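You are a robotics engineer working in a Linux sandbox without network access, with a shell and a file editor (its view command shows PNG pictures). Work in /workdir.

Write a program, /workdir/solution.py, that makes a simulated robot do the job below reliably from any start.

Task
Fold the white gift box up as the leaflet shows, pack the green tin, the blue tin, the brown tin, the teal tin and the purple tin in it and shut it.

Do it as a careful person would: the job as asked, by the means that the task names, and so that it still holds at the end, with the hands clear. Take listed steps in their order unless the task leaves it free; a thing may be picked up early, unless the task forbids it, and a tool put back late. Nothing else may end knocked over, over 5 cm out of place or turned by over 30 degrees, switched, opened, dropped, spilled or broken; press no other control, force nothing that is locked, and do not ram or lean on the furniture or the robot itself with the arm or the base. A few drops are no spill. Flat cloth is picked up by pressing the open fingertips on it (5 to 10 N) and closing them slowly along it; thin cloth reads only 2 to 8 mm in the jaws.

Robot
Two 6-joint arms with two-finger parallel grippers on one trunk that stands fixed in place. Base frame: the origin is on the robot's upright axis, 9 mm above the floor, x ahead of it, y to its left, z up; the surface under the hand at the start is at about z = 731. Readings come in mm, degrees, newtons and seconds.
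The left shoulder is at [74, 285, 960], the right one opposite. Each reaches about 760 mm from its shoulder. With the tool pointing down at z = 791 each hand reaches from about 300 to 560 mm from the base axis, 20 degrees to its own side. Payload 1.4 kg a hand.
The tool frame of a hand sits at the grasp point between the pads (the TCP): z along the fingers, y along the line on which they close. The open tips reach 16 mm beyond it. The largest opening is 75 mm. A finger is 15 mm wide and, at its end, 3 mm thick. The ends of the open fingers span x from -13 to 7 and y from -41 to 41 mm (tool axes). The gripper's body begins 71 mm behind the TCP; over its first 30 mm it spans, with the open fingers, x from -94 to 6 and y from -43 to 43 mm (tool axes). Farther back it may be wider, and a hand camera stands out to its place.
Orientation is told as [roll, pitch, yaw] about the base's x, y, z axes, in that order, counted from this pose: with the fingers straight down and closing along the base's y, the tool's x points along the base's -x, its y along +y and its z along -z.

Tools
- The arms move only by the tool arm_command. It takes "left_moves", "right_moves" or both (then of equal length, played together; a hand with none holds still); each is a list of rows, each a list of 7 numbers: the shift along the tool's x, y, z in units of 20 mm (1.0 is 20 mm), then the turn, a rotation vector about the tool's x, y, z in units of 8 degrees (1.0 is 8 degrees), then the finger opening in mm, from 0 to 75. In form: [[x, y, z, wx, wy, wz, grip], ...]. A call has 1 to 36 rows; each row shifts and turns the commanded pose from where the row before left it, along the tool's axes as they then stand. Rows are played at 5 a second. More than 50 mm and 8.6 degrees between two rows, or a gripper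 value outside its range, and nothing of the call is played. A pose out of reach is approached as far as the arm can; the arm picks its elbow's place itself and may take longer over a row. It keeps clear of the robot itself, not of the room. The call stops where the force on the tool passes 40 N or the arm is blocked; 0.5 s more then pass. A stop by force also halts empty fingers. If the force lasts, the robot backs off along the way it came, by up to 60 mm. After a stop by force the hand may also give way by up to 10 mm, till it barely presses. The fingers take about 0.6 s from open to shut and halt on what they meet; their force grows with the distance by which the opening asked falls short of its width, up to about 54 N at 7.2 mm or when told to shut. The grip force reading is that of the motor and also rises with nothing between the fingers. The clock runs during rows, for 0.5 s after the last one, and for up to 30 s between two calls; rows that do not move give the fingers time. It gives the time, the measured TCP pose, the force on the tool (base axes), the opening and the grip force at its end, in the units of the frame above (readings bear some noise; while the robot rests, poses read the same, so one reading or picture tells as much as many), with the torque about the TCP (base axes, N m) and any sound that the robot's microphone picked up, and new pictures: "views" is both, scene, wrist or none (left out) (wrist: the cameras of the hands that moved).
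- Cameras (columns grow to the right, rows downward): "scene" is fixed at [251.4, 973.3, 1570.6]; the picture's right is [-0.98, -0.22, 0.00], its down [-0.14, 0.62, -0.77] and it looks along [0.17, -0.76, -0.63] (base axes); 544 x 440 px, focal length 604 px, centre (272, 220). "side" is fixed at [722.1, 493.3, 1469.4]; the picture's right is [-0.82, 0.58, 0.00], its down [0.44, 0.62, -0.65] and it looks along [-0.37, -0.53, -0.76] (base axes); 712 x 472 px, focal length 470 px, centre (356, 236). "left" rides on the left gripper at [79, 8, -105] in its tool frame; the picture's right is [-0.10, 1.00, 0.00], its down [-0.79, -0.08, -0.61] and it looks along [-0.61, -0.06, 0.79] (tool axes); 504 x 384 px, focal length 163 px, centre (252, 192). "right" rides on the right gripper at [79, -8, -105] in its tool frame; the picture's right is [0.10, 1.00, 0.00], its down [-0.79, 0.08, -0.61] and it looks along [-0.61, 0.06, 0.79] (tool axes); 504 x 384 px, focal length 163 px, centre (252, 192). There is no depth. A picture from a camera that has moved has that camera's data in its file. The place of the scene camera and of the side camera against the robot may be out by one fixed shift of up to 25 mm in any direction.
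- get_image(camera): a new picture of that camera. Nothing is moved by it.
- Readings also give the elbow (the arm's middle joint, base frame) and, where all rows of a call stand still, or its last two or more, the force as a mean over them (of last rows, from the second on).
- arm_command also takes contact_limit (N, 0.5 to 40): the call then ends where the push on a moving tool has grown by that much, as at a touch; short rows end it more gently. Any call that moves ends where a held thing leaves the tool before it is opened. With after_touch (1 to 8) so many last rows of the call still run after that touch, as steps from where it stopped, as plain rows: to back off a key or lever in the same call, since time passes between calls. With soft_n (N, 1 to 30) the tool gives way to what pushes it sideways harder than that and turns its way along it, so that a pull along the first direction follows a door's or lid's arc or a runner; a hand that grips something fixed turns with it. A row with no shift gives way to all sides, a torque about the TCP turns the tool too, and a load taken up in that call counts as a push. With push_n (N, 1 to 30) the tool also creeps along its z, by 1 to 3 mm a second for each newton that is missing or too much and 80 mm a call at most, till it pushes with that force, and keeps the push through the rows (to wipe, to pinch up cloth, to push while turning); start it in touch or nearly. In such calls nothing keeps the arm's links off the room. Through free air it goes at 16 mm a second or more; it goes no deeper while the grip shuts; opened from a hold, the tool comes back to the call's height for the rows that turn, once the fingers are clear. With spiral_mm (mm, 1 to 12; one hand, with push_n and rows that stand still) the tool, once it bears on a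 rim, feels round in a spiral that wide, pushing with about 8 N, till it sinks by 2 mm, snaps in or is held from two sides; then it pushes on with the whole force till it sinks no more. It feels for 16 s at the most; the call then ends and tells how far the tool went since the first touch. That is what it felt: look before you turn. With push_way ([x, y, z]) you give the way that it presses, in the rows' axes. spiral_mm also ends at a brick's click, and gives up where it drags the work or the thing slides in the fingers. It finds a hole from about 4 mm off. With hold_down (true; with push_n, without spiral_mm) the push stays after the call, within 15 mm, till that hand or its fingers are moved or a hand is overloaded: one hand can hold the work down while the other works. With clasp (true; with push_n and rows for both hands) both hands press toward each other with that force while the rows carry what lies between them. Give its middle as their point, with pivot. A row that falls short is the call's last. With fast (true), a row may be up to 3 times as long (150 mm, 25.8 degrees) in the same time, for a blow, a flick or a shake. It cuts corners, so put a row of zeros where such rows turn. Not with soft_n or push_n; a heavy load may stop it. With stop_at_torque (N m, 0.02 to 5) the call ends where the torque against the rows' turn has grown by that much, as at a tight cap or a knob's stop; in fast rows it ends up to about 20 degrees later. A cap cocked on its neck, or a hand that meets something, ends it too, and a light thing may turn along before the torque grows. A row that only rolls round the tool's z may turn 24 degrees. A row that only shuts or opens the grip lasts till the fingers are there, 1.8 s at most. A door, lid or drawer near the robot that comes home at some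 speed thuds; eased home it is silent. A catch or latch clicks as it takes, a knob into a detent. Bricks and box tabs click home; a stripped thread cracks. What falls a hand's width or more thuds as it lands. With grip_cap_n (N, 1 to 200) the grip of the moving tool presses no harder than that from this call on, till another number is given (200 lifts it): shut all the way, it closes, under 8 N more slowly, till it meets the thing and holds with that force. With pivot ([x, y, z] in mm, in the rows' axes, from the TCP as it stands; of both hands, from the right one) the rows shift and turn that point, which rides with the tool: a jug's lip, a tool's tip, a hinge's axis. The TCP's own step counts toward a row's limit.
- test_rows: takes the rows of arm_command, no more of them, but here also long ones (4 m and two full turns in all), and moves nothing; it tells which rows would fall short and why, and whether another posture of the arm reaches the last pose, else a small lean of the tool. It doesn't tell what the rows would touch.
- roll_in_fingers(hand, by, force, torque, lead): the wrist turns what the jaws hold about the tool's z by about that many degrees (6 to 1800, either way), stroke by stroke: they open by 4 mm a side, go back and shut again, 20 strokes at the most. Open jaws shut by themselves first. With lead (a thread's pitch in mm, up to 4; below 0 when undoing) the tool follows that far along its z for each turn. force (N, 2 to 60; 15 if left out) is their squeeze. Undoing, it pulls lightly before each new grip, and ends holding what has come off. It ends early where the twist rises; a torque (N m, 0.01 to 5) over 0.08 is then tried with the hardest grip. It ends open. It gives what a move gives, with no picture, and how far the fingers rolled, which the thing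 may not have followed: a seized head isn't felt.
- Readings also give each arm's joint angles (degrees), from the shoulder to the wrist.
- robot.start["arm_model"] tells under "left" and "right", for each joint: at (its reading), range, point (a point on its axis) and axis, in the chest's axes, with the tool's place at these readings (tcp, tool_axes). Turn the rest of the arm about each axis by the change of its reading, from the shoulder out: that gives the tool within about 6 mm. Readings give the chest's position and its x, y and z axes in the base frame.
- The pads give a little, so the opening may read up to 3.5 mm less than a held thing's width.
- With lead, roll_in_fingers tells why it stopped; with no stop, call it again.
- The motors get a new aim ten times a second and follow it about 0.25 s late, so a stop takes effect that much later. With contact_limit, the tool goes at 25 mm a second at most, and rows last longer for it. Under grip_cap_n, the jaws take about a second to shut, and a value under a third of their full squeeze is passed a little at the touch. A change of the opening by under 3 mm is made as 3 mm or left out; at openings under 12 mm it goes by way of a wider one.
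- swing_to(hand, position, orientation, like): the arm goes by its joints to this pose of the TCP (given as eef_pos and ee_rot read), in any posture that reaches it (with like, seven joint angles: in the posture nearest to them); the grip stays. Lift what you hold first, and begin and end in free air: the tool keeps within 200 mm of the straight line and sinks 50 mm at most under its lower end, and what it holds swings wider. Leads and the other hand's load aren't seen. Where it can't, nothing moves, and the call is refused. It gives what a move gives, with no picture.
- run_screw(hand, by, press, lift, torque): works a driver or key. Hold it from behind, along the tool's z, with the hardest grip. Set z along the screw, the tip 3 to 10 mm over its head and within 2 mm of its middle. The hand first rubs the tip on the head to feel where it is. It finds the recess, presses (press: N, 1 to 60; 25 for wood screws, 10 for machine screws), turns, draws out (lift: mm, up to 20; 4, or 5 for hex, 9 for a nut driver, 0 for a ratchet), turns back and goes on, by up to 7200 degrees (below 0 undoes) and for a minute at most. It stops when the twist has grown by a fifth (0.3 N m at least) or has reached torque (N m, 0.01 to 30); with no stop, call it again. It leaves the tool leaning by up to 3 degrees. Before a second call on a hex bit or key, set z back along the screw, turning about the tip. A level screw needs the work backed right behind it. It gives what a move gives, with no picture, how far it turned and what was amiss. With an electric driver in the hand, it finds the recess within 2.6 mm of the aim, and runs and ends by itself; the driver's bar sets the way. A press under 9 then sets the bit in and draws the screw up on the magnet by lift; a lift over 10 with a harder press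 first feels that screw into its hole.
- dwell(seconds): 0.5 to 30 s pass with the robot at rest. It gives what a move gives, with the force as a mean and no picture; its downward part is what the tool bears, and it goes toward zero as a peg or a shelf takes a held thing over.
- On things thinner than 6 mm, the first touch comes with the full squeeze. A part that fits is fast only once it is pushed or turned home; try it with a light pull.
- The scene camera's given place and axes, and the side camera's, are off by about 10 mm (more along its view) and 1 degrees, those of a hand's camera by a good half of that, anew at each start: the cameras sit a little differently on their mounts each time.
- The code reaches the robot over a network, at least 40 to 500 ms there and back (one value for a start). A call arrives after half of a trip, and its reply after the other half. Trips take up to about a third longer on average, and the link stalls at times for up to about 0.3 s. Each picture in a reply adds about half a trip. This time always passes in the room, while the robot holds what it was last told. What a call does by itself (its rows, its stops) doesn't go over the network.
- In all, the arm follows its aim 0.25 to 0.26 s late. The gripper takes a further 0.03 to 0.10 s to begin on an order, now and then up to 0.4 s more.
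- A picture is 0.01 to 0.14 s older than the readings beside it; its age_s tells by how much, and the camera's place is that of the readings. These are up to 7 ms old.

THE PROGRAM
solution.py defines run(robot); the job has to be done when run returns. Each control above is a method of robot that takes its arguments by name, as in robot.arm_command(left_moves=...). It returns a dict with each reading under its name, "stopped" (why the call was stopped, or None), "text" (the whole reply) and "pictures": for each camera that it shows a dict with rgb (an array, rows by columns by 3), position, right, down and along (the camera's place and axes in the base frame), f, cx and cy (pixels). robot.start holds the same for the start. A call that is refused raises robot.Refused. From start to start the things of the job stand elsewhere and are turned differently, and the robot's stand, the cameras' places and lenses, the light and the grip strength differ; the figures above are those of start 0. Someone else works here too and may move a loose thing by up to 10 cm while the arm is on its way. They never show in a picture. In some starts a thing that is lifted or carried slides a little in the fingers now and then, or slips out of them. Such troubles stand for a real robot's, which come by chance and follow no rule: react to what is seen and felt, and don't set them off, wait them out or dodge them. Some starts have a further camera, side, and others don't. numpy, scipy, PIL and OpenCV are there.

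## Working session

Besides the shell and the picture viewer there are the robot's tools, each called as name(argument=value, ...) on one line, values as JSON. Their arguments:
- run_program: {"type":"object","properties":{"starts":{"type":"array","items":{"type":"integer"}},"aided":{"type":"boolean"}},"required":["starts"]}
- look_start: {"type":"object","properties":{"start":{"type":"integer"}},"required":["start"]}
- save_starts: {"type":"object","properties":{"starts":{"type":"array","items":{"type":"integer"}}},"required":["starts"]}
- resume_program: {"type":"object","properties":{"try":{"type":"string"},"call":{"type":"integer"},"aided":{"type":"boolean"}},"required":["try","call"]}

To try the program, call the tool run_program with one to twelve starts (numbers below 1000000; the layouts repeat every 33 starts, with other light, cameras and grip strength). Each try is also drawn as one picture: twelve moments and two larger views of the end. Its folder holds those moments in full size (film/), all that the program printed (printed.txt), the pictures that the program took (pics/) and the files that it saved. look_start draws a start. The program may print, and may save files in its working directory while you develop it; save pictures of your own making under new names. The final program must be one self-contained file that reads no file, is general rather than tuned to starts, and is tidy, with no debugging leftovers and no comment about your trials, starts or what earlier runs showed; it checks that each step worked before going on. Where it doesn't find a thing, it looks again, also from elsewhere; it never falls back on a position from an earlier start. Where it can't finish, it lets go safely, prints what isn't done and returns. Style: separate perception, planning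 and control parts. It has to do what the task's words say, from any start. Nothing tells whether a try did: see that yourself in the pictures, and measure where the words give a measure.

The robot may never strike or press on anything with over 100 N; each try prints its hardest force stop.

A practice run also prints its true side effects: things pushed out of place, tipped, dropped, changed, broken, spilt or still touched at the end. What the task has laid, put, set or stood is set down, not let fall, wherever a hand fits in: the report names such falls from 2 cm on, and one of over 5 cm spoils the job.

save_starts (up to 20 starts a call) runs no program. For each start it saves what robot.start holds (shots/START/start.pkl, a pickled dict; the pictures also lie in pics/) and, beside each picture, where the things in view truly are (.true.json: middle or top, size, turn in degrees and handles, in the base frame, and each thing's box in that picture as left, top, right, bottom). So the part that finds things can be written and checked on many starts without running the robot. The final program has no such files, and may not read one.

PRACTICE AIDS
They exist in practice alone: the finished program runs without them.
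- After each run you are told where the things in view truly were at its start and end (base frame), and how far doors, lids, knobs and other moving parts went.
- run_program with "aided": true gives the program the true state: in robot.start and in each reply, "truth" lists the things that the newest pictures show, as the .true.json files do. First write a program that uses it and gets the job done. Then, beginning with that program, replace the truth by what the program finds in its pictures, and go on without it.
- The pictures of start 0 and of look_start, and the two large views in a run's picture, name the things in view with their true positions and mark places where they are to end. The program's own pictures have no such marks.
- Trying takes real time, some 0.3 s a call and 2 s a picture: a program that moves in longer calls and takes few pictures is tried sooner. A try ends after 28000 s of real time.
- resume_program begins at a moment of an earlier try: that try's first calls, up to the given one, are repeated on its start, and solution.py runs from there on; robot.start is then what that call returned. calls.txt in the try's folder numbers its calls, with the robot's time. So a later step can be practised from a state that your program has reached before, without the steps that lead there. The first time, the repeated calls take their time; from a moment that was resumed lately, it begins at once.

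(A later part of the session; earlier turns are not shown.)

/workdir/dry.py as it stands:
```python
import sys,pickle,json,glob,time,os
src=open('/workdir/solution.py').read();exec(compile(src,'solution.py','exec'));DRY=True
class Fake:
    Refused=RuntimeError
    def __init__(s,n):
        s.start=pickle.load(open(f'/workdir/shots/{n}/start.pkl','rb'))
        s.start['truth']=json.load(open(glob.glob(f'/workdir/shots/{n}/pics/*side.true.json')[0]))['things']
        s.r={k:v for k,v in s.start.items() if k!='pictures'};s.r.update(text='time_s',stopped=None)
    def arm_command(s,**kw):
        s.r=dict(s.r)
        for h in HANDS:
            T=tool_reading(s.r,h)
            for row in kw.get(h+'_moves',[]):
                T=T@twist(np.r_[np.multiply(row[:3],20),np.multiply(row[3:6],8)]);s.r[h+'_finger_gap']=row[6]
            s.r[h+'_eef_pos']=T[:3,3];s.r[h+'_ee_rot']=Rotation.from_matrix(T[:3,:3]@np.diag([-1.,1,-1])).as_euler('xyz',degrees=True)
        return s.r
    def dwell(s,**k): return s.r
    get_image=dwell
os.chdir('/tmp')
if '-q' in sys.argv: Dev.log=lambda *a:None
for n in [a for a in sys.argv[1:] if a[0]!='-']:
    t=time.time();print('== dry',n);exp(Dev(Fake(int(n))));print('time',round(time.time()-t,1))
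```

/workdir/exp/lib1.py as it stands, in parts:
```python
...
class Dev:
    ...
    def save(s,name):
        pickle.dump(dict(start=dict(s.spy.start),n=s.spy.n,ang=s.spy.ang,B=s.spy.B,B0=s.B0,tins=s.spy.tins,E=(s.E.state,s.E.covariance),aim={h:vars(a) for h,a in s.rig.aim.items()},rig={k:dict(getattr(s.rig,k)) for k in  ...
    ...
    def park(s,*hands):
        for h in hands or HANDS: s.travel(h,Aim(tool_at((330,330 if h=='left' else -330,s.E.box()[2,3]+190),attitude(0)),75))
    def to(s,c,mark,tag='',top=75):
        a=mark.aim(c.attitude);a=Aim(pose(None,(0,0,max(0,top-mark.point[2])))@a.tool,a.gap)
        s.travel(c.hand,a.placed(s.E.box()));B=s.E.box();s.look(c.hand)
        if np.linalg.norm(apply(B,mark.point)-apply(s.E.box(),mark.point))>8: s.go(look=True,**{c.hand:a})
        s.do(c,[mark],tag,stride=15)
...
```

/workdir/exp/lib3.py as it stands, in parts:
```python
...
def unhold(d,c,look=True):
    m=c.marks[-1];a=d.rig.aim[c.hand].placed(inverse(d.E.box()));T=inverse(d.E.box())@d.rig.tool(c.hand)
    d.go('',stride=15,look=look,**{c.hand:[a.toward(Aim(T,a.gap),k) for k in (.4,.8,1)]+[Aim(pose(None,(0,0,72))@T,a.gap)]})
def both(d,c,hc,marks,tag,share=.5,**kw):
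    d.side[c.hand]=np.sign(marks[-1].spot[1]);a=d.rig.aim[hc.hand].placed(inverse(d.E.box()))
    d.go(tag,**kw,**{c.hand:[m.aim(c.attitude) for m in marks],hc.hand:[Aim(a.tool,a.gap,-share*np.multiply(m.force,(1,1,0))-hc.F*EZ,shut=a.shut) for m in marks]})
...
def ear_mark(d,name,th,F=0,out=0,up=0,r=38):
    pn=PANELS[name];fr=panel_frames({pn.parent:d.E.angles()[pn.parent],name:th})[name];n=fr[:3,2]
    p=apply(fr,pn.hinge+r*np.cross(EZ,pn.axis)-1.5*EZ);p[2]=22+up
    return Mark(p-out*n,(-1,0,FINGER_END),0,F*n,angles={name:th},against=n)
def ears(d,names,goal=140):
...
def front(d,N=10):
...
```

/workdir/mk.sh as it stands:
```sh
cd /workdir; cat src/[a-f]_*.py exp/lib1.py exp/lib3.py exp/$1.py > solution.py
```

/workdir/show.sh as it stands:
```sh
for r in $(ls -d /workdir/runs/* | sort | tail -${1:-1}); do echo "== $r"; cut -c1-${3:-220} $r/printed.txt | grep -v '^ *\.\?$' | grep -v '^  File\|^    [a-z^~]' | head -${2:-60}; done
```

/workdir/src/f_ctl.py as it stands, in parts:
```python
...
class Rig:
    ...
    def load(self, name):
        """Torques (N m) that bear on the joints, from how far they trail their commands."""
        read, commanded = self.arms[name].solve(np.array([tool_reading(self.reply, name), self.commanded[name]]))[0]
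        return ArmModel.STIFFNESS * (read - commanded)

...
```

```bash
cd /workdir && cat exp/lib1.py exp/lib3.py exp/e20.py
```

```text
import time,pickle
DRY=False;RESUME=None
np.set_printoptions(suppress=True,precision=1,linewidth=200)
TN={'left side':'side-','right side':'side+','left front ear':'front ear-','right front ear':'front ear+','left back ear':'back ear-','right back ear':'back ear+','front wall':'front','wall top':'rim','inner wall':'inner','back wall':'back','lid':'lid','left lid wing':'wing-','right lid wing':'wing+','lid flap':'flap'}
def f1(v): return '['+' '.join(f'{x:.1f}' for x in v)+']'
def f0(v): return '['+' '.join(f'{x:.0f}' for x in v)+']'
class Spy:
    def __init__(s,robot):
        s.r=robot;s.start=robot.start;s.Refused=robot.Refused;s.n=0;s.calls=[];s.ang={};s.tins=[t['centre'] for t in robot.start.get('truth',[]) if t['name']=='tin'];s.take(robot.start)
    def take(s,r):
        if DRY and s.n: return
        for t in r.get('truth',[]):
            if t['name']=='white gift box':
                s.B=pose(turn(EZ,t['yaw']),[*t['centre'][:2],t['foot_top_z'][0]]); s.bt=f0([*t['centre'],t['yaw'],t['tilt']])
            elif 'now' in t and t['name'][15:] in TN: s.ang[TN[t['name'][15:]]]=t['now']
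    def __getattr__(s,k):
        def f(**kw):
            r=getattr(s.r,k)(**kw);s.n+=1;s.take(r);s.calls.append((k,kw,{a:b for a,b in r.items() if a!='pictures'}))
            extra=[l for l in r['text'].split('\n') if not l.startswith(('stops so','left_','right_','time_s','chest','left joints allow','right joints allow','taken'))]
            if extra: print('   !!',s.n,[e.replace('hand out of reach, approached as far as the arm can','')[:90] for e in extra if 'so far' not in e])
            return r
        return f
class Dev:
    def __init__(s,robot):
        s.spy=Spy(robot)
        ck=RESUME and pickle.load(open('/workdir/runs/%s/%s.ck'%RESUME,'rb'))
        if ck: s.spy.start=ck['start'];s.spy.n=ck['n'];s.spy.ang=ck['ang'];s.spy.B=ck['B'];s.spy.bt='';s.spy.tins=ck['tins']
        s.rig=Rig(s.spy);s.E=E=s.rig.estimator;B=s.spy.B
        E.reset(E.blocks['place'],[*B[:3,3],azimuth(B[:3,0])],[2,2,2,1])
        s.side={h:0 for h in HANDS};s.views=[];s.shown={};s.B0=B
        if ck:
            s.B0=ck['B0'];E.state,E.covariance=ck['E'];vars(s.rig).update(ck['rig']);s.rig.aim={h:Aim(**a) for h,a in ck['aim'].items()};s.shown=dict(s.spy.ang)
            if DRY: robot.r=s.rig.reply
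            return
        if DRY: return
        for k,v in s.spy.ang.items():
            if abs(v)>.5: E.expect_angle(k,v,1.)
        for h in HANDS: E.see_fingers(s.rig.view(h));E.see_box(s.rig.view(h))
    def save(s,name):
        pickle.dump(dict(start=dict(s.spy.start),n=s.spy.n,ang=s.spy.ang,B=s.spy.B,B0=s.B0,tins=s.spy.tins,E=(s.E.state,s.E.covariance),aim={h:vars(a) for h,a in s.rig.aim.items()},rig={k:dict(getattr(s.rig,k)) for k in ('commanded','lag','trim','wanted','reply')}),open(name+'.ck','wb'));print('CKPT',name,s.spy.n)
    def fake(s,name,th):
        if DRY: s.spy.ang[name]=th;s.E.expect_angle(name,th,1)
    def go(s,tag='',stride=30,sweep=7.5,look=False,cap=None,**paths):
        B=s.E.box()
        for h,p in paths.items():
            m=min(s.rig.arms[h].solve(B@a.tool)[1] for a in (p if isinstance(p,list) else [p]))
            if m<3: print('   MARGIN',h,round(m))
        try: s.rig.play({h:[a.placed(B) for a in (p if isinstance(p,list) else [p])] for h,p in paths.items()},stride,sweep,**({'grip_cap_n':cap} if cap else {}))
        except Trouble as e:
            if 'held thing' not in str(e) and 'force on' not in str(e): raise
        if look: s.look(*paths)
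        if tag: s.log(tag,list(paths)[:1])
    def planner(s):
        n=s.B0[:3,:3]@unit(vec(1,0,-.5));o=apply(s.B0,(200,0,0))
        return Planner(s.E,np.array([[*c,29] for c in s.spy.tins]).reshape(-1,4),lambda p:(o-p)@n)
    def others(s):
        P=s.planner();return {h:P.spheres(o,s.rig.commanded[o],s.rig.tool(o)) for h,o in (HANDS,HANDS[::-1])}
    def travel(s,h,aim):
        t=s.planner().way(h,s.rig.aim[h].tool,aim.tool,max(aim.gap,s.rig.aim[h].gap),s.others()[h])
        s.rig.play({h:[Aim(x,aim.gap) for x in t[2::3]]+[aim]})
    def park(s,*hands):
        for h in hands or HANDS: s.travel(h,Aim(tool_at((330,330 if h=='left' else -330,s.E.box()[2,3]+190),attitude(0)),75))
    def to(s,c,mark,tag='',top=75):
        a=mark.aim(c.attitude);a=Aim(pose(None,(0,0,max(0,top-mark.point[2])))@a.tool,a.gap)
        s.travel(c.hand,a.placed(s.E.box()));B=s.E.box();s.look(c.hand)
        if np.linalg.norm(apply(B,mark.point)-apply(s.E.box(),mark.point))>8: s.go(look=True,**{c.hand:a})
        s.do(c,[mark],tag,stride=15)
    def wait(s,t): s.rig.reply=s.rig.robot.dwell(seconds=t)
    def do(s,c,marks,tag='',**kw):
        s.side[c.hand]=np.sign(marks[-1].spot[1])
        s.go(tag,**kw,**{c.hand:[m.aim(c.attitude) for m in marks]})
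    def look(s,*hands):
        s.E.expect_shift(*((3,1.5,s.spy.B) if np.linalg.norm((s.E.box()-s.spy.B)[:2,3])>4 or abs(rotation_between(s.E.box(),s.spy.B)[2])>2 else (1.5,.7)))
        for k,v in s.spy.ang.items():
            if abs(v)>.5 or abs(s.E.angles()[k])>.5: s.E.expect_angle(k,v,1.)
        for h in hands if not DRY else []:
            v=s.rig.view(h);st=(s.E.state.copy(),s.E.covariance.copy());q=s.E.see_box(v);s.views.append((s.spy.n,{k:x for k,x in vars(v).items() if k!='grey'},dict(s.spy.ang),st,(s.E.state.copy(),s.E.covariance.copy())))
            if q<.8: print('   quality',h,round(q,2))
    def log(s,tag,hands):
        Bi=inverse(s.E.box());o=f'{s.spy.n} {tag}'
        for h in hands:
            sp=finger_spot(s.side[h],s.rig.gap(h))
            o+=f' | {h[0]} aim{f0(apply(Bi@s.rig.aim[h].tool,sp))} at{f0(apply(Bi@s.rig.tool(h),sp))} F{f0(Bi[:3,:3]@s.rig.force(h))} g{s.rig.gap(h):.1f}/{s.rig.reply[h+"_grip_force"]:.0f}'
        print(o,s.spy.bt,' '.join(f'{k}={v:.0f}' for k,v in s.spy.ang.items() if abs(v-s.shown.get(k,0))>1.5));s.shown.update({k:v for k,v in s.spy.ang.items() if abs(v-s.shown.get(k,0))>1.5})
def A(p,R,gap,side=0,F=(0,0,0),x=0.,z=16.): return Aim(tool_at(p,R,finger_spot(side,gap,x,z)),gap,F)
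def run(robot):
    d=Dev(robot)
    try: exp(d)
    except Exception:
        import traceback; print(' '.join(l.strip() for l in traceback.format_exc().split('\n')[-7:] if '^^' not in l)[-210:])
    pickle.dump((dict(robot.start),d.views),open('views.pkl','wb'))
    pickle.dump((dict(d.spy.start),d.spy.calls),open('calls.pkl','wb'))
    print(' '*3100+'.')
LAY={0:(331,12),1:(359,98),2:(355,39),3:(254,113),4:(376,1),5:(378,47),6:(488,249),7:(283,291),8:(515,-77),9:(447,173),10:(461,123),11:(278,198),12:(357,147),13:(396,85),14:(323,41),15:(464,189),16:(502,-14),17:(397,7),18:(395,252),19:(509,-41),20:(362,14),21:(487,-22),22:(322,139),23:(328,74),24:(386,190),25:(487,22),26:(373,61),27:(392,181),28:(487,117),29:(452,29),30:(332,172),31:(416,241)}
def layout(d): return min(LAY,key=lambda k:np.linalg.norm(d.spy.B[:2,3]-LAY[k]))
def tell(*cs):
    for c in cs:
        e=Rotation.from_matrix(c.attitude@np.diag([-1.,1,-1])).as_euler('ZXY',degrees=True)
        print('   plan',c.hand,'fpr',f0([e[0],-e[2],e[1]]),'at',f0(c.marks[-1].point),f'cost {c.cost:.2f}',' '.join(f'{k}={v:.0f}' for k,v in c.least.items() if v<25))
def holds(points,angles,gap=60,hands=HANDS,touch=('floor',)):
    att=attitudes(range(-120,121,20),(0,15,30),(0,) if gap else (-30,-15,0,15,30),lambda f,p,r:0)
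    return [Option(h,[Mark((*p,3),(5,0,FINGER_END),gap,angles=a) for a in angles],att,touch,p=p) for h in hands for p in points]
def hold(d,c,F):
    m=c.marks[-1]
    d.to(c,Mark(m.point+(0,0,20),m.spot,m.gap))
    d.do(c,[Mark(m.point,m.spot,m.gap)]+[Mark(m.point,m.spot,m.gap,(0,0,-F*k)) for k in (.3,.6,1,1)],'hold',stride=5)
def unhold(d,c):
    m=c.marks[-1]
    d.do(c,[Mark(m.point,m.spot,m.gap),Mark(m.point+(0,0,40),m.spot,m.gap)],'free',stride=8,look=True)
def why(P,options,others=None,n=3):
    out=[]
    for o in options:
        tools=np.array([P.box@m.tools(o.attitudes) for m in o.marks])
        G=[P.clearances(o.hand,t,m.gap,m,o.touching,(others or {}).get(o.hand,())) for m,t in zip(o.marks,tools)]
        L={k:np.min([g[k] for g in G],0) for k in G[0]};c=P.strain(L)+o.costs;i=c.argmin()
        out.append(SimpleNamespace(hand=o.hand,attitude=o.attitudes[i],cost=c[i],marks=o.marks,least={f'{k}@{np.argmin([g[k][i] for g in G])}':v[i] for k,v in L.items()}))
    tell(*sorted(out,key=lambda c:c.cost)[:n])
def snap(d,*cams):
    for cam in cams if not DRY else []: d.rig.view(cam)
ALL=list(PANELS)
def pad_options(marks,axis,lean,touch,pitches=(0,15,30,40),hands=HANDS,cost=0,**details):
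    """marks(side): stroke with the pad of the finger that is outermost"""
    out=[]
    for way in (1,-1):
        att=attitudes([azimuth(way*axis)],pitches,[-way*lean],lambda f,p,r:(p/80)**2)
        side=np.sign(att[0][0][:,1]@np.cross(EZ,axis))
        out+=[Option(h,marks(side),att,touch,cost,side=side,**details) for h in hands]
    return out
def hold_options(points,angles,touch,gap=60,facings=range(-120,121,20),F=20,cost=lambda p:0):
    att=attitudes(facings,(0,20,35),(0,),lambda f,p,r:(p/80)**2)
    return [Option(h,[Mark((*p,3),(5,0,FINGER_END),gap,(0,0,-F),angles=a) for a in angles],att,touch,cost(p),p=vec(*p,0),F=F) for h in HANDS for p in points]
def hold(d,c):
    m=c.marks[-1]
    d.to(c,Mark(m.point+(0,0,18),m.spot,m.gap))
    d.do(c,[Mark(m.point,m.spot,m.gap)]+[Mark(m.point,m.spot,m.gap,(0,0,-c.F*k)) for k in (.2,.45,.7,1,1)],'hold',stride=5)
def unhold(d,c,look=True):
    m=c.marks[-1];a=d.rig.aim[c.hand].placed(inverse(d.E.box()));T=inverse(d.E.box())@d.rig.tool(c.hand)
    d.go('',stride=15,look=look,**{c.hand:[a.toward(Aim(T,a.gap),k) for k in (.4,.8,1)]+[Aim(pose(None,(0,0,72))@T,a.gap)]})
def both(d,c,hc,marks,tag,share=.5,**kw):
    d.side[c.hand]=np.sign(marks[-1].spot[1]);a=d.rig.aim[hc.hand].placed(inverse(d.E.box()))
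    d.go(tag,**kw,**{c.hand:[m.aim(c.attitude) for m in marks],hc.hand:[Aim(a.tool,a.gap,-share*np.multiply(m.force,(1,1,0))-hc.F*EZ,shut=a.shut) for m in marks]})
def edge_mark(pivot,axis,side,skew,r,th,N=0,T=0,up=0):
    R=turn(axis,th);o=R@np.cross(EZ,axis)
    return Mark(pivot+r*o+up*EZ,finger_spot(side,70,4),70,N*(skew-o)+T*R@EZ)
def lift_marks(F,L,N,top):
    ths=np.r_[1,np.linspace(3,top,int(L*np.radians(top)/22)+2)]
    return ([F(L+7,0,up=9),F(L+7,0,up=4),F(L+7,0),F(L+7,0,0,-4),F(L+3,0,1,-4),F(L,0,N/2,-4),F(L,0,N+1,-4),F(L,0,N+1,-3),F(L,0,N,0)]+[F(L,t,N,200/L*min(1,t/12)) for t in ths],
      [F(L,t,N*.7) for t in ths[:1:-1]]+[F(L+12,3),F(L+12,3,up=45)])
def offline(c,h): return (abs(c.y-h.p[1])/80)**3
def tilt(d,name,N=7,top=45):
    pn=PANELS[name];axis=-pn.axis;L=226.5;s=np.sign(pn.hinge[0]);H=pn.hinge*(1,1,0)
    opts=sum([pad_options(lambda side:[edge_mark(H+y*EY,axis,side,0,*a) for a in ((L+7,0,0,-4),(L,0,N,-4),(L,top/2,N),(L,top,N))],axis,6,ALL,y=y) for y in (-60,-30,0,30,60)],[])
    c,hc=d.planner().best_pair(opts,hold_options([(s*110,y) for y in (-60,-30,0,30,60)],[{}],ALL,gap=20,facings=(-120,-90,-60,-30,30,60,90,120),cost=lambda p:(p[1]/150)**2),offline);tell(c,hc)
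    hold(d,hc)
    F=lambda *a,**k:edge_mark(H+c.y*EY,axis,c.side,(hc.p[1]-c.y)/245*EY,*a,**k)
    d.to(c,F(L+7,0,up=18))
    up,down=lift_marks(F,L,N,top)
    both(d,c,hc,up,'up');d.wait(4);both(d,c,hc,down,'')
    d.park(c.hand);unhold(d,hc);d.park(hc.hand);d.fake(name,14)
def wall_mark(name,y,side,skew,th,F=0,out=0,up=0,down=0,L=43.5):
    pn=PANELS[name];o=np.cross(EZ,pn.axis);R=turn(pn.axis,th);lap=np.interp(th,(30,80),(9,12))
    p=pn.hinge+y*EY+(R@(L*o-1.5*EZ)-lap*EZ if th<90 else R@((L-lap)*o-1.5*EZ));p[2]=max(p[2],0)
    g=np.interp(th,(30,90),(65,25))
    return Mark(p+out*o+up*EZ,finger_spot(side,g,4),g,F*(turn(pn.axis,max(th,75))@EZ+skew)-down*EZ,angles={name:th})
def sweep(d,name,goal,Fn=6.5,more=()):
    pn=PANELS[name];th0=d.spy.ang.get(name,15);s=np.sign(pn.hinge[0]);other='side-' if s>0 else 'side+'
    opts=sum([pad_options(lambda side:[wall_mark(name,y,side,0,th0,out=7,down=3)]+[wall_mark(name,y,side,0,t,Fn) for t in (th0,90,goal)],pn.axis,6,ALL,y=y) for y in (-60,-30,0,30,60)],[])
    flat=d.spy.ang.get(other,0)<30
    c,hc=d.planner().best_pair(opts,hold_options([(-s*(80 if flat else 62),y) for y in (-60,-30,0,30,60)],[{name:90}],['floor',other],gap=20,facings=(-120,-90,-60,60,90,120)),offline);tell(c,hc)
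    hold(d,hc)
    F=lambda *a,**k:wall_mark(name,c.y,c.side,(hc.p[1]-c.y)/200*EY,*a,**k)
    d.to(c,F(th0,out=7,up=25))
    ths=np.linspace(th0,goal,int((goal-th0)/9)+1)[1:]
    both(d,c,hc,[F(th0,out=7,up=u) for u in (12,4,0)]+[F(th0,out=7,down=3),F(th0,1,down=3),F(th0,Fn/2,down=3),F(th0,Fn,down=3)]+[F(t,Fn) for t in ths],'sweep')
    d.wait(12)
    both(d,c,hc,[F(t,Fn*max(0,1-k/5)) for k,t in enumerate(np.linspace(goal,goal*.5-5,8))]+[F(goal*.5-5,up=45)],'back',look=True)
    d.fake(name,.6*goal-3);d.park(c.hand);unhold(d,hc,False);d.park(hc.hand)

def ear_mark(d,name,th,F=0,out=0,up=0,r=38):
    pn=PANELS[name];fr=panel_frames({pn.parent:d.E.angles()[pn.parent],name:th})[name];n=fr[:3,2]
    p=apply(fr,pn.hinge+r*np.cross(EZ,pn.axis)-1.5*EZ);p[2]=22+up
    return Mark(p-out*n,(-1,0,FINGER_END),0,F*n,angles={name:th},against=n)
def ears(d,names,goal=140):
    att=attitudes(range(-160,161,20),(0,20),(-15,0,15),lambda f,p,r:(p/80)**2+(r/50)**2);s=np.sign(PANELS[names[0]].hinge[1])
    opts=[Option(h,[ear_mark(d,n,t,out=6*(t==0)) for n in names for t in (0,70,goal)],att,ALL) for h in HANDS]
    c,hc=d.planner().best_pair(opts,hold_options([(0,-s*y) for y in (30,60,115,160)],[{}],['floor','front','back','lid','rim','inner'],gap=60,cost=lambda p:abs(p[1])/600));tell(c,hc)
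    hold(d,hc)
    for n in names:
        F=lambda *a,**k:ear_mark(d,n,*a,**k)
        d.to(c,F(0,out=8));both(d,c,hc,[F(t,1) for t in np.linspace(0,goal,12)],'ear');d.wait(8)
        both(d,c,hc,[F(t) for t in np.linspace(goal,65,6)]+[F(65,up=55)],'back',look=True);d.fake(n,80)
    d.park(c.hand);unhold(d,hc,False);d.park(hc.hand)
def chain_mark(pivot,axis,L,side,th,F=0,out=0,up=0,down=0,name=None):
    o=np.cross(EZ,axis);p=pivot+turn(axis,th)@(L*o-1.5*EZ)-np.interp(th,(20,80),(14,55))*EZ;p[2]=max(p[2],0)
    return Mark(p+out*o+up*EZ,finger_spot(side,70,4),70,F*turn(axis,max(th,75))@EZ-down*EZ,angles={name:th})
def hem_mark(O,I,F=0,shut=False,**angles):
    O,I=vec(0,O[0]-96.5,O[1]),vec(0,I[0]-96.5,I[1]);j=I-O
    return Mark((O+I)/2,(-1,0,FINGER_END),np.linalg.norm(j),vec(0,*F) if F else (0,0,0),turn(EX,np.degrees(np.arctan2(j[2],j[1]))),angles,shut=shut)
def hem_at(al,F=None,r=33):
    s,c=np.sin(np.radians(al)),np.cos(np.radians(al));I=vec(min(6.8,al/15)+r*s-1.5*c,45+r*c+1.5*s)
    return hem_mark((-2.5,min(35,I[1])),I,F,front=90,rim=min(al,90),inner=max(al-90,0))
def front(d,N=10):
    pn=PANELS['front'];H=pn.hinge*(1,1,0);L=90.5
    opts=pad_options(lambda side:[edge_mark(H,pn.axis,side,0,*a) for a in ((L+7,0,0,-4),(L,0,N,-4))]+[chain_mark(H,pn.axis,L,side,90,3,name='front')],pn.axis,6,ALL,pitches=(0,15))
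    c,hc=d.planner().best_pair(opts,hold_options([(0,y) for y in (30,60,118,160)],[{}],['floor','back','lid'],gap=60,F=25,cost=lambda p:abs(p[1])/1000));tell(c,hc)
    hold(d,hc)
    F=lambda *a,**k:edge_mark(H,pn.axis,c.side,0,*a,**k)
    d.to(c,F(L+7,0,up=18));up,down=lift_marks(F,L,N,45)
    both(d,c,hc,up,'up');d.wait(4);both(d,c,hc,down[:-2]+[F(L+15,10)],'down',look=True);d.fake('front',15)
    th0=d.spy.ang['front'];assert th0>6
    F=lambda *a,**k:chain_mark(H,pn.axis,L,c.side,*a,name='front',**k)
    both(d,c,hc,[F(th0,out=12),F(th0,out=4)]+[F(t,3) for t in np.linspace(th0,90,9)],'raise');d.wait(4)
    both(d,c,hc,[F(t) for t in (80,65,50,35)]+[F(35,up=70)],'back',look=True);d.fake('front',50)
    return c,hc
RESUME=('035_start5','sides')
def exp(d):
    sweep(d,'side+',155);sweep(d,'side-',155);d.save('sides')
    ears(d,['front ear+','front ear-']);ears(d,['back ear+','back ear-']);d.save('ears')
    c,hc=front(d);d.park(c.hand);unhold(d,hc);d.park(hc.hand);d.save('front')
```

resume_program(try="runs/035_start5", call=51, aided=true)

```text
start 5: the program ran to its end; ended at 394 s after 88 calls; force stops 0; side effects: glass box back is still touched; glass box lid is still touched; picture: runs/037_start5/film.png
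truly, at the start (base frame, mm): white gift box middle [378.0, 47.0, 739.0], turned -2.0 degrees; tin middle [264.0, -175.0, 750.0], turned 125.0 degrees; white gift box inside top [378.0, 49.0, 740.0], turned -2.0 degrees; tin middle [385.0, -234.0, 750.0], turned 14.0 degrees; tin middle [685.0, -129.0, 750.0], turned 140.0 degrees; tin middle [490.0, -208.0, 750.0], turned -169.0 degrees; tin middle [610.0, -216.0, 750.0], turned -102.0 degrees; white gift box left side middle [265.0, 51.0, 739.0], turned to 0.0 degrees (shut 90.0, open 0.0); white gift box left front ear middle [262.0, -69.0, 739.0], turned to 0.0 degrees (shut 90.0, open 0.0); white gift box left back ear middle [269.0, 169.0, 739.0], turned to 0.0 degrees (shut 90.0, open 0.0); white gift box front wall middle [375.0, -71.0, 739.0], turned to -0.0 degrees (shut 90.0, open 0.0); white gift box inner wall middle [373.0, -120.0, 739.0], turned to 0.0 degrees (shut 90.0, open 0.0); white gift box wall top middle [374.0, -96.0, 739.0], turned to 0.0 degrees (shut 90.0, open 0.0); white gift box back wall middle [382.0, 166.0, 739.0], turned to -0.0 degrees (shut 90.0, open 0.0); white gift box right side middle [491.0, 44.0, 739.0], turned to 0.0 degrees (shut 90.0, open 0.0); driftwood stick middle [289.0, -392.0, 746.0], turned -97.0 degrees
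truly, at the end (base frame, mm): white gift box middle [389.0, 48.0, 739.0], turned -3.0 degrees; tin middle [264.0, -175.0, 750.0], turned 125.0 degrees; white gift box inside top [389.0, 50.0, 740.0], turned -3.0 degrees; tin middle [385.0, -234.0, 750.0], turned 14.0 degrees; tin middle [490.0, -208.0, 750.0], turned -169.0 degrees; tin middle [610.0, -216.0, 750.0], turned -102.0 degrees; white gift box inner wall middle [382.0, -119.0, 742.0], turned to -0.1 degrees (shut 90.0, open 0.0); white gift box wall top middle [383.0, -95.0, 739.0], turned to 5.4 degrees (shut 90.0, open 0.0); white gift box back wall middle [395.0, 166.0, 739.0], turned to -0.0 degrees (shut 90.0, open 0.0); white gift box front wall middle [384.0, -70.0, 739.0], turned to 0.4 degrees (shut 90.0, open 0.0); white gift box lid middle [399.0, 279.0, 739.0], turned to 0.1 degrees (shut 90.0, open 0.0); white gift box right back ear middle [464.0, 140.0, 764.0], turned to 85.8 degrees (shut 90.0, open 0.0); white gift box right front ear middle [453.0, -48.0, 764.0], turned to 90.8 degrees (shut 90.0, open 0.0); white gift box left back ear middle [302.0, 170.0, 760.0], turned to 1.1 degrees (shut 90.0, open 0.0); white gift box left front ear middle [291.0, -68.0, 760.0], turned to 0.7 degrees (shut 90.0, open 0.0); white gift box right lid wing middle [503.0, 278.0, 739.0], turned to 1.3 degrees (shut 90.0, open 0.0)
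truly, parts that move: white gift box left side turns from 90 (shut) to 0 (open) degrees: 0 at the start, 0 to 144.2 on the way, 86 at the end; white gift box left front ear turns from 90 (shut) to 0 (open) degrees: 0 at the start, -23.1 to 2.4 on the way, 0.7 at the end; white gift box left back ear turns from 90 (shut) to 0 (open) degrees: 0 at the start, -23.1 to 1.6 on the way, 1.1 at the end; white gift box front wall turns from 90 (shut) to 0 (open) degrees: -0 at the start, -0 to 0.4 on the way, 0.4 at the end; white gift box inner wall turns from 90 (shut) to 0 (open) degrees: 0 at the start, -0.2 to 1 on the way, -0.1 at the end; white gift box wall top turns from 90 (shut) to 0 (open) degrees: 0 at the start, 0 to 5.4 on the way, 5.4 at the end; white gift box back wall turns from 90 (shut) to 0 (open) degrees: -0 at the start, -0.5 to -0 on the way, -0 at the end; white gift box right side turns from 90 (shut) to 0 (open) degrees: 0 at the start, 0 to 135.9 on the way, 81.1 at the end
                                                                                                                                                                                                                                                                                                                                                                                                                                                                                                                                                                                                                                                                                                                                                                                                                                                                                                                                                                                                                                                                                                                                                                                                                                                                                                                                                                                                                                            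                                                                                                                                                                                                                                                                                                                                                                                                                                                                                                                                                                                                                                                                                                                                                                                                                                                                                                                                                                                                                                                                                                                                                      .
```

```bash
cd /workdir && ./show.sh 1 80 250
```

```text
== /workdir/runs/037_start5
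   plan left fpr [90 -0 6] at [64 60 16] cost 0.29 reach=7 other arm=15
   plan right fpr [60 35 0] at [-62 30 3] cost 0.55 box=6 trunk=18
55 hold | r aim[-60 34 6] at[-63 33 6] F[-1 -2 23] g20.5/0 [380 47 739 -2 0] 
59 sweep | l aim[64 64 16] at[74 66 23] F[3 2 9] g25.4/1 [380 47 739 -2 0] side+=136
63 back | l aim[106 64 76] at[103 66 73] F[0 -1 -4] g36.6/0 [380 47 739 -2 0] side+=81
   plan right fpr [90 40 -6] at [-64 0 16] cost 0.30 box=21 other arm=7
   plan left fpr [-60 -0 0] at [62 60 3] cost 0.16 box=7
70 hold | l aim[64 56 3] at[64 54 5] F[-0 -0 21] g20.1/0 [380 47 739 -2 0] side+=72
74 sweep | r aim[-64 3 19] at[-61 7 30] F[-5 -7 13] g25.7/1 [380 47 739 -2 0] side-=141 front ear-=-11 back ear-=-11
78 back | r aim[-107 2 79] at[-105 2 80] F[-0 -1 1] g36.6/0 [380 47 739 -2 0] side-=86
CKPT sides 81
   plan right fpr [80 20 0] at [-67 -65 22] cost 0.13 box=17
   plan left fpr [20 -0 0] at [0 115 3] cost 0.20 box=21
85 hold | l aim[5 117 3] at[4 118 4] F[0 0 22] g59.4/0 [380 48 739 -2 0] 
89 ear | r aim[69 -70 23] at[74 -68 25] F[0 -1 0] g0.0/43 [380 48 739 -2 0] side+=80 front ear+=153
93 back | r aim[72 -124 75] at[72 -123 76] F[-0 -0 -0] g0.0/43 [380 48 739 -2 0] front ear+=91
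97 ear | r aim[-61 -72 22] at[-92 -101 16] F[-2 -4 4] g0.0/43 [380 48 739 -2 0] side-=109 front ear-=2
101 back | r aim[-68 -121 76] at[-72 -118 77] F[-0 1 -1] g0.0/43 [383 47 739 -1 0] side-=86
   plan left fpr [-80 -0 0] at [-67 65 22] cost 0.03 box=20
   plan right fpr [-20 -0 0] at [0 -160 3] cost 0.27 
108 hold | r aim[5 -162 3] at[5 -160 4] F[0 -0 22] g60.4/0 [383 47 739 -1 0] 
112 ear | l aim[59 76 24] at[65 78 28] F[0 1 0] g0.0/44 [383 47 739 -1 0] side+=88 back ear+=147
116 back | l aim[69 127 76] at[70 130 77] F[-0 0 -1] g0.0/43 [383 47 739 -1 0] side+=81 back ear+=86
120 ear | l aim[-59 74 23] at[-88 100 25] F[-2 3 -1] g0.0/43 [383 47 739 -1 0] side-=115 front ear-=1 back ear-=2
124 back | l aim[-78 125 76] at[-77 126 77] F[-0 -0 -2] g0.0/43 [389 48 739 -3 0] side-=86
CKPT ears 127
   plan right fpr [-0 -0 6] at [0 -98 36] cost 0.39 box=4
   plan left fpr [40 -0 0] at [0 160 3] cost 0.16 
131 hold | l aim[4 163 3] at[3 164 5] F[0 0 27] g59.7/0 [389 48 739 -3 0] 
135 up | r aim[4 -160 64] at[6 -111 58] F[-0 -0 -3] g69.6/0 [389 48 739 -3 0] rim=5
139 down | r aim[4 -201 18] at[5 -198 18] F[-0 0 0] g69.6/0 [389 48 739 -3 0] 
c,hc=front(d);d.park(c.hand);unhold(d,hc);d.park(hc.hand);d.save('front') File "solution.py", line 1213, in front th0=d.spy.ang['front'];assert th0>6 AssertionError 
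```

View /workdir/runs/037_start5/film.png

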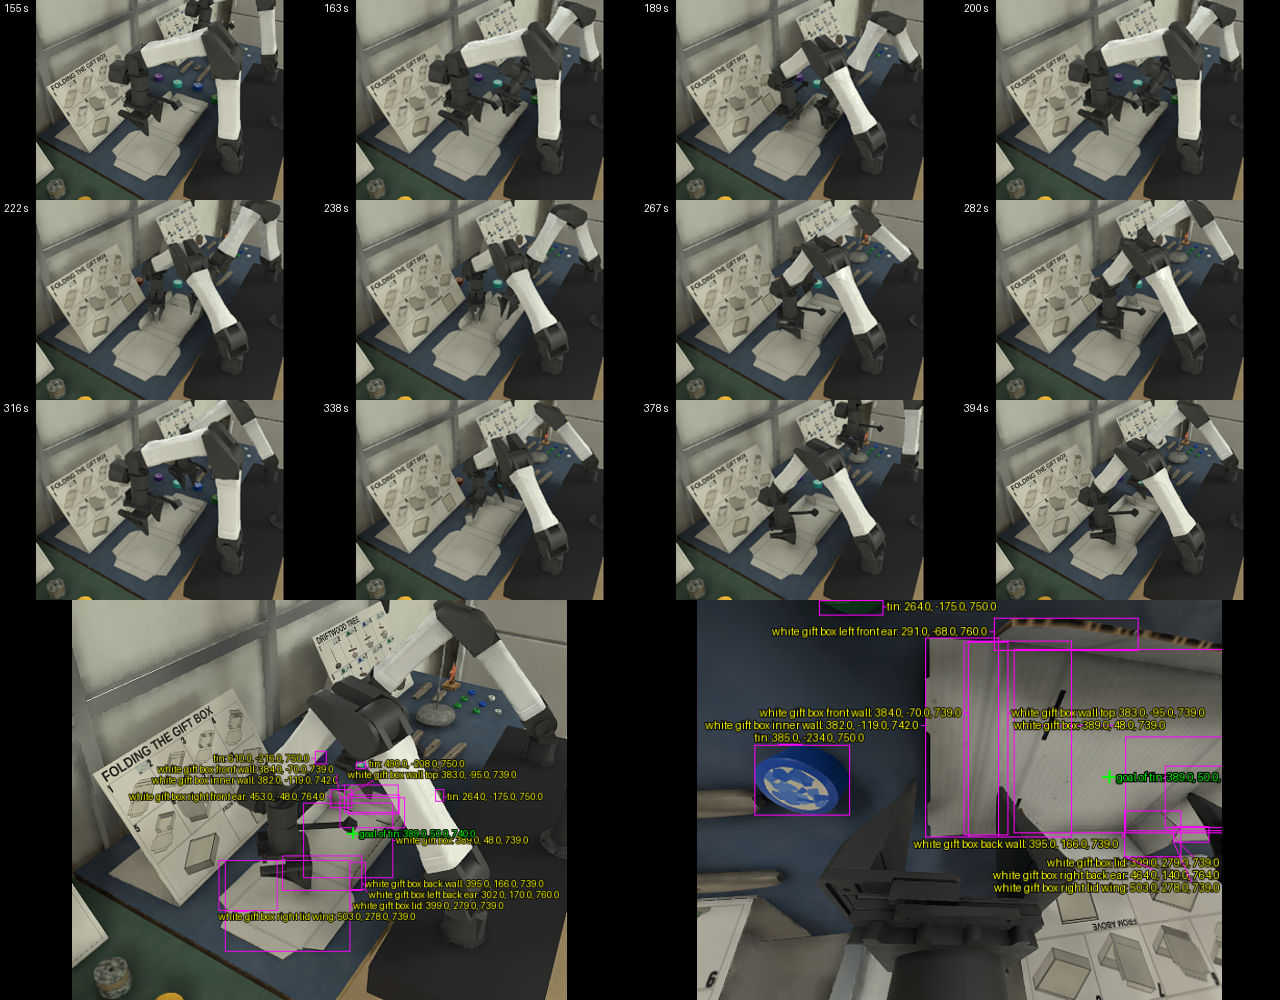

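```bash
cd /workdir && ls runs/037_start5/pics runs/037_start5/film | head -60; cat > /tmp/tr.py <<'E'
import pickle,sys
st,calls=pickle.load(open(sys.argv[1]+'/calls.pkl','rb'));n0=int(sys.argv[2])
for i,(k,kw,r) in enumerate(calls):
    a={t['name'][15:]:t['now'] for t in r.get('truth',[]) if 'now' in t and any(w in t['name'] for w in sys.argv[3:])}
    print(n0+i+1,k,r.get('time_s'),a)
E
python3 /tmp/tr.py runs/037_start5 51 "left side" "left front ear" "left back ear" | sed -n 20,76p | cut -c1-130
```

```text
runs/037_start5/film:
00_155s.png
01_163s.png
02_189s.png
03_200s.png
04_222s.png
05_238s.png
06_267s.png
07_282s.png
08_316s.png
09_338s.png
10_378s.png
11_394s.png

runs/037_start5/pics:
076_right.json
076_right.png
082_left.json
082_left.png
088_left.json
088_left.png
089_right.json
089_right.png
095_left.json
095_left.png
100_right.json
100_right.png
107_right.json
107_right.png
108_left.json
108_left.png
114_left.json
114_left.png
118_right.json
118_right.png
124_right.json
124_right.png
126_left.json
126_left.png
128_right.json
128_right.png
134_right.json
134_right.png
135_left.json
135_left.png
141_right.json
141_right.png
145_left.json
145_left.png
151_left.json
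151_left.png
152_right.json
152_right.png
154_left.json
154_left.png
160_left.json
160_left.png
161_right.json
161_right.png
166_left.json
71 arm_command 220.3 {'left side': 70.7, 'left front ear': -0.9, 'left back ear': -0.9}
72 get_image None {'left side': 70.7, 'left front ear': -0.9, 'left back ear': -0.9}
73 arm_command 221.7 {'left side': 70.7, 'left front ear': -0.9, 'left back ear': -0.9}
74 arm_command 225.6 {'left side': 141.1, 'left front ear': -11.4, 'left back ear': -11.4}
75 dwell 238.2 {'left side': 144.2, 'left front ear': -23.1, 'left back ear': -23.1}
76 arm_command 240.9 {'left side': 85.9, 'left front ear': -10.1, 'left back ear': -10.1}
77 get_image None {'left side': 85.9, 'left front ear': -10.1, 'left back ear': -10.1}
78 get_image None {'left side': 85.9, 'left front ear': -10.1, 'left back ear': -10.1}
79 arm_command 247.7 {'left side': 85.9, 'left back ear': -10.1}
80 arm_command 250.0 {'left side': 85.9, 'left back ear': -10.1}
81 arm_command 253.9 {'left back ear': -10.1}
82 arm_command 257.0 {'left back ear': -10.1, 'left side': 85.9}
83 get_image None {'left back ear': -10.1, 'left side': 85.9}
84 arm_command 258.8 {'left back ear': -10.1, 'left side': 85.9}
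85 arm_command 261.3 {'left back ear': -10.1, 'left side': 85.9}
86 arm_command 265.6 {'left back ear': -10.1}
87 get_image None {'left back ear': -10.1}
88 arm_command 267.3 {'left back ear': -10.1}
89 arm_command 270.4 {'left back ear': -10.1}
90 dwell 279.1 {'left back ear': -10.1}
91 arm_command 281.4 {'left back ear': -10.1}
92 get_image None {'left back ear': -10.1}
93 get_image None {'left back ear': -10.1}
94 arm_command 284.9 {'left front ear': -10.0, 'left back ear': -10.1}
95 get_image None {'left front ear': -10.0, 'left back ear': -10.1}
96 arm_command 286.6 {'left front ear': -10.0, 'left back ear': -10.1, 'left side': 85.9}
97 arm_command 289.9 {'left front ear': 2.4, 'left back ear': -10.1, 'left side': 108.6}
98 dwell 298.5 {'left front ear': 2.4, 'left back ear': -10.1, 'left side': 108.6}
99 arm_command 300.8 {'left front ear': 2.0, 'left back ear': -10.1, 'left side': 86.3}
100 get_image None {'left front ear': 2.0, 'left back ear': -10.1, 'left side': 86.0}
101 get_image None {'left front ear': 2.0, 'left back ear': -10.1, 'left side': 86.0}
102 arm_command 306.5 {'left back ear': -10.1, 'left side': 86.0}
103 arm_command 308.8 {'left back ear': -10.1, 'left side': 86.0}
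104 arm_command 311.7 {'left back ear': -10.1}
105 arm_command 315.5 {'left front ear': 1.9, 'left side': 86.0}
106 get_image None {'left front ear': 1.9, 'left side': 86.0}
107 arm_command 317.3 {'left front ear': 1.9, 'left side': 86.0}
108 arm_command 319.8 {'left front ear': 1.9, 'left side': 86.0}
109 arm_command 324.5 {'left front ear': 1.9}
110 get_image None {'left front ear': 1.9}
111 arm_command 326.2 {'left front ear': 1.9}
112 arm_command 329.3 {'left front ear': 1.9}
113 dwell 338.0 {'left front ear': 1.9, 'left back ear': -10.0}
114 arm_command 340.3 {'left front ear': 1.9}
115 get_image None {'left front ear': 1.9}
116 get_image None {'left front ear': 1.9}
117 arm_command 343.9 {'left back ear': -10.0, 'left front ear': 1.9, 'left side': 86.0}
118 get_image None {'left back ear': -10.0, 'left front ear': 1.9, 'left side': 86.0}
119 arm_command 345.6 {'left back ear': -10.0, 'left front ear': 1.9, 'left side': 86.0}
120 arm_command 348.8 {'left back ear': 1.6, 'left front ear': 0.7, 'left side': 114.7}
121 dwell 357.4 {'left back ear': 1.6, 'left front ear': 0.7, 'left side': 114.9}
122 arm_command 359.7 {'left back ear': 1.2, 'left front ear': 0.7, 'left side': 86.3}
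123 get_image None {'left back ear': 1.2, 'left front ear': 0.7, 'left side': 86.0}
124 get_image None {'left back ear': 1.2, 'left front ear': 0.7, 'left side': 86.0}
125 arm_command 364.6 {'left front ear': 0.7, 'left side': 86.0}
126 arm_command 366.8 {'left front ear': 0.7, 'left side': 86.0}
127 arm_command 370.6 {'left back ear': 1.2}
```

```bash
cd /workdir && python3 - <<'E'
s=open('exp/lib3.py').read()
s=s.replace("def ear_mark(d,name,th,F=0,out=0,up=0,r=38):","def ear_mark(d,name,th,F=0,out=0,up=0,r=39):").replace("p[2]=22+up","p[2]=np.interp(th,(20,70),(10,20))+up")
s=s.replace("d.to(c,F(0,out=8));both(d,c,hc,[F(t,1) for t in np.linspace(0,goal,12)],'ear')","t0=d.spy.ang.get(n,0);d.to(c,F(t0,out=8));both(d,c,hc,[F(t,1) for t in np.linspace(t0,goal,12)],'ear')").replace("def ears(d,names,goal=140)","def ears(d,names,goal=125)")
open('exp/lib3.py','w').write(s)
E
cat > exp/e21.py <<'E'
RESUME=('037_start5','sides')
def exp(d):
    ears(d,['front ear+','front ear-']);ears(d,['back ear+','back ear-']);d.save('ears')
    c,hc=front(d);d.park(c.hand);unhold(d,hc);d.park(hc.hand);d.save('front')
E
./mk.sh e21; python3 dry.py -q 5
```

```text
== dry 5
   plan right fpr [80 -0 0] at [-60 -72 20] cost 0.12 reach=22 box=12
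   plan left fpr [40 -0 0] at [0 160 3] cost 0.27 
   plan left fpr [-80 -0 0] at [-60 72 20] cost 0.08 box=12
   plan right fpr [-20 -0 0] at [0 -160 3] cost 0.28 box=19
CKPT ears 113
   plan right fpr [-0 -0 6] at [0 -98 36] cost 0.43 box=3
   plan left fpr [40 -0 0] at [0 160 3] cost 0.16 
CKPT front 127
time 1.2
```

resume_program(try="runs/037_start5", call=81, aided=true)

```text
start 5: the program ran to its end; ended at 390 s after 58 calls; force stops 0; side effects: glass box back is still touched; glass box lid is still touched; picture: runs/038_start5/film.png
truly, at the start (base frame, mm): white gift box middle [378.0, 47.0, 739.0], turned -2.0 degrees; tin middle [264.0, -175.0, 750.0], turned 125.0 degrees; white gift box inside top [378.0, 49.0, 740.0], turned -2.0 degrees; tin middle [385.0, -234.0, 750.0], turned 14.0 degrees; tin middle [685.0, -129.0, 750.0], turned 140.0 degrees; tin middle [490.0, -208.0, 750.0], turned -169.0 degrees; tin middle [610.0, -216.0, 750.0], turned -102.0 degrees; white gift box left side middle [265.0, 51.0, 739.0], turned to 0.0 degrees (shut 90.0, open 0.0); white gift box left front ear middle [262.0, -69.0, 739.0], turned to 0.0 degrees (shut 90.0, open 0.0); white gift box left back ear middle [269.0, 169.0, 739.0], turned to 0.0 degrees (shut 90.0, open 0.0); white gift box front wall middle [375.0, -71.0, 739.0], turned to -0.0 degrees (shut 90.0, open 0.0); white gift box inner wall middle [373.0, -120.0, 739.0], turned to 0.0 degrees (shut 90.0, open 0.0); white gift box wall top middle [374.0, -96.0, 739.0], turned to 0.0 degrees (shut 90.0, open 0.0); white gift box back wall middle [382.0, 166.0, 739.0], turned to -0.0 degrees (shut 90.0, open 0.0); white gift box right side middle [491.0, 44.0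, 739.0], turned to 0.0 degrees (shut 90.0, open 0.0); driftwood stick middle [289.0, -392.0, 746.0], turned -97.0 degrees
truly, at the end (base frame, mm): white gift box middle [380.0, 48.0, 739.0], turned -2.0 degrees; tin middle [264.0, -175.0, 750.0], turned 125.0 degrees; white gift box inside top [381.0, 49.0, 740.0], turned -2.0 degrees; tin middle [385.0, -234.0, 750.0], turned 14.0 degrees; tin middle [685.0, -129.0, 750.0], turned 140.0 degrees; tin middle [490.0, -208.0, 750.0], turned -169.0 degrees; tin middle [610.0, -216.0, 750.0], turned -102.0 degrees; white gift box inner wall middle [376.0, -116.0, 753.0], turned to 1.2 degrees (shut 90.0, open 0.0); white gift box wall top middle [376.0, -95.0, 740.0], turned to 30.4 degrees (shut 90.0, open 0.0); white gift box back wall middle [384.0, 166.0, 739.0], turned to 0.2 degrees (shut 90.0, open 0.0); white gift box front wall middle [377.0, -71.0, 739.0], turned to -1.3 degrees (shut 90.0, open 0.0); white gift box lid middle [387.0, 279.0, 739.0], turned to 0.1 degrees (shut 90.0, open 0.0); white gift box right back ear middle [455.0, 145.0, 764.0], turned to 76.4 degrees (shut 90.0, open 0.0); white gift box left back ear middle [313.0, 150.0, 762.0], turned to 73.7 degrees (shut 90.0, open 0.0); white gift box right front ear middle [472.0, -75.0, 761.0], turned to -0.4 degrees (shut 90.0, open 0.0); white gift box left front ear middle [284.0, -70.0, 761.0], turned to 0.6 degrees (shut 90.0, open 0.0)
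truly, parts that move: white gift box left side turns from 90 (shut) to 0 (open) degrees: 0 at the start, 0 to 144.2 on the way, 85 at the end; white gift box left front ear turns from 90 (shut) to 0 (open) degrees: 0 at the start, -23.1 to 5.6 on the way, 0.6 at the end; white gift box left back ear turns from 90 (shut) to 0 (open) degrees: 0 at the start, -23.1 to 125.6 on the way, 73.7 at the end; white gift box front wall turns from 90 (shut) to 0 (open) degrees: -0 at the start, -2.2 to 2.6 on the way, -1.3 at the end; white gift box inner wall turns from 90 (shut) to 0 (open) degrees: 0 at the start, 0 to 14.9 on the way, 1.2 at the end; white gift box wall top turns from 90 (shut) to 0 (open) degrees: 0 at the start, -0.1 to 81.5 on the way, 30.4 at the end; white gift box back wall turns from 90 (shut) to 0 (open) degrees: -0 at the start, -0.1 to 1.7 on the way, 0.2 at the end; white gift box right side turns from 90 (shut) to 0 (open) degrees: 0 at the start, 0 to 135.9 on the way, 80 at the end
                                                                                                                                                                                                                                                                                                                                                                                                                                                                                                                                                                                                                                                                                                                                                                                                                                                                                                                                                                                                                                                                                                                                                                                                                                                                                                                                                                                                                                  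                                                                                                                                                                                                                                                                                                                                                                                                                                                                                                                                                                                                                                                                                                                                                                                                                                                                                                                                                                                                                                                                                                                                                                .
```

```bash
cd /workdir && ./show.sh 1 80 250
```

```text
== /workdir/runs/038_start5
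   plan right fpr [80 -0 0] at [-60 -72 20] cost 0.12 reach=22 box=12
   plan left fpr [40 -0 0] at [0 160 3] cost 0.27 
85 hold | l aim[4 163 3] at[3 163 5] F[0 0 22] g59.4/0 [380 48 739 -2 0] 
89 ear | r aim[58 -86 23] at[86 -97 30] F[3 -3 2] g0.0/43 [380 48 739 -2 0] front=-2 side+=108 front ear+=10
   quality left 0.74
93 back | r aim[74 -130 71] at[76 -130 71] F[0 -0 0] g0.0/43 [380 48 739 -2 0] front=0 front ear+=-0
   quality right 0.72
97 ear | r aim[-52 -86 21] at[-84 -109 25] F[-3 -3 4] g0.0/42 [380 48 739 -2 0] side-=119 front ear-=6 front=-2
   quality right 0.64
   quality left 0.71
101 back | r aim[-68 -131 73] at[-73 -128 73] F[-1 0 -1] g0.0/43 [381 48 739 -2 0] front ear-=1
   plan left fpr [60 -0 0] at [-52 72 20] cost 0.02 box=22
   plan right fpr [-0 -0 0] at [0 -115 3] cost 0.21 box=17
108 hold | r aim[5 -115 3] at[5 -113 4] F[0 -0 22] g60.4/0 [380 48 739 -2 0] side-=86 front=-0 side+=81
112 ear | l aim[59 76 20] at[64 74 21] F[0 0 0] g0.0/43 [380 48 739 -2 0] back ear+=130
116 back | l aim[64 117 74] at[64 119 73] F[-0 -0 -1] g0.0/43 [380 48 739 -2 0] back ear+=76
120 ear | l aim[-57 77 20] at[-63 79 21] F[0 1 2] g0.0/44 [380 48 739 -2 0] back ear-=126
124 back | l aim[-62 117 74] at[-59 121 75] F[0 0 1] g0.0/43 [380 48 739 -2 0] back ear-=74
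CKPT ears 127
   plan right fpr [-0 -0 6] at [0 -98 36] cost 0.35 box=4
   plan left fpr [40 -0 0] at [0 160 3] cost 0.16 box=24
131 hold | l aim[4 163 3] at[4 163 5] F[0 1 28] g59.7/0 [380 48 739 -2 0] 
135 up | r aim[4 -160 64] at[1 -135 56] F[-0 -5 -2] g70.0/2 [381 48 741 -2 2] front=3 inner=15 rim=82 back=2
139 down | r aim[4 -200 18] at[4 -196 20] F[-0 1 -1] g69.6/0 [380 48 739 -2 0] front=-1 inner=1 rim=30
c,hc=front(d);d.park(c.hand);unhold(d,hc);d.park(hc.hand);d.save('front') File "solution.py", line 1213, in front th0=d.spy.ang['front'];assert th0>6 AssertionError 
```

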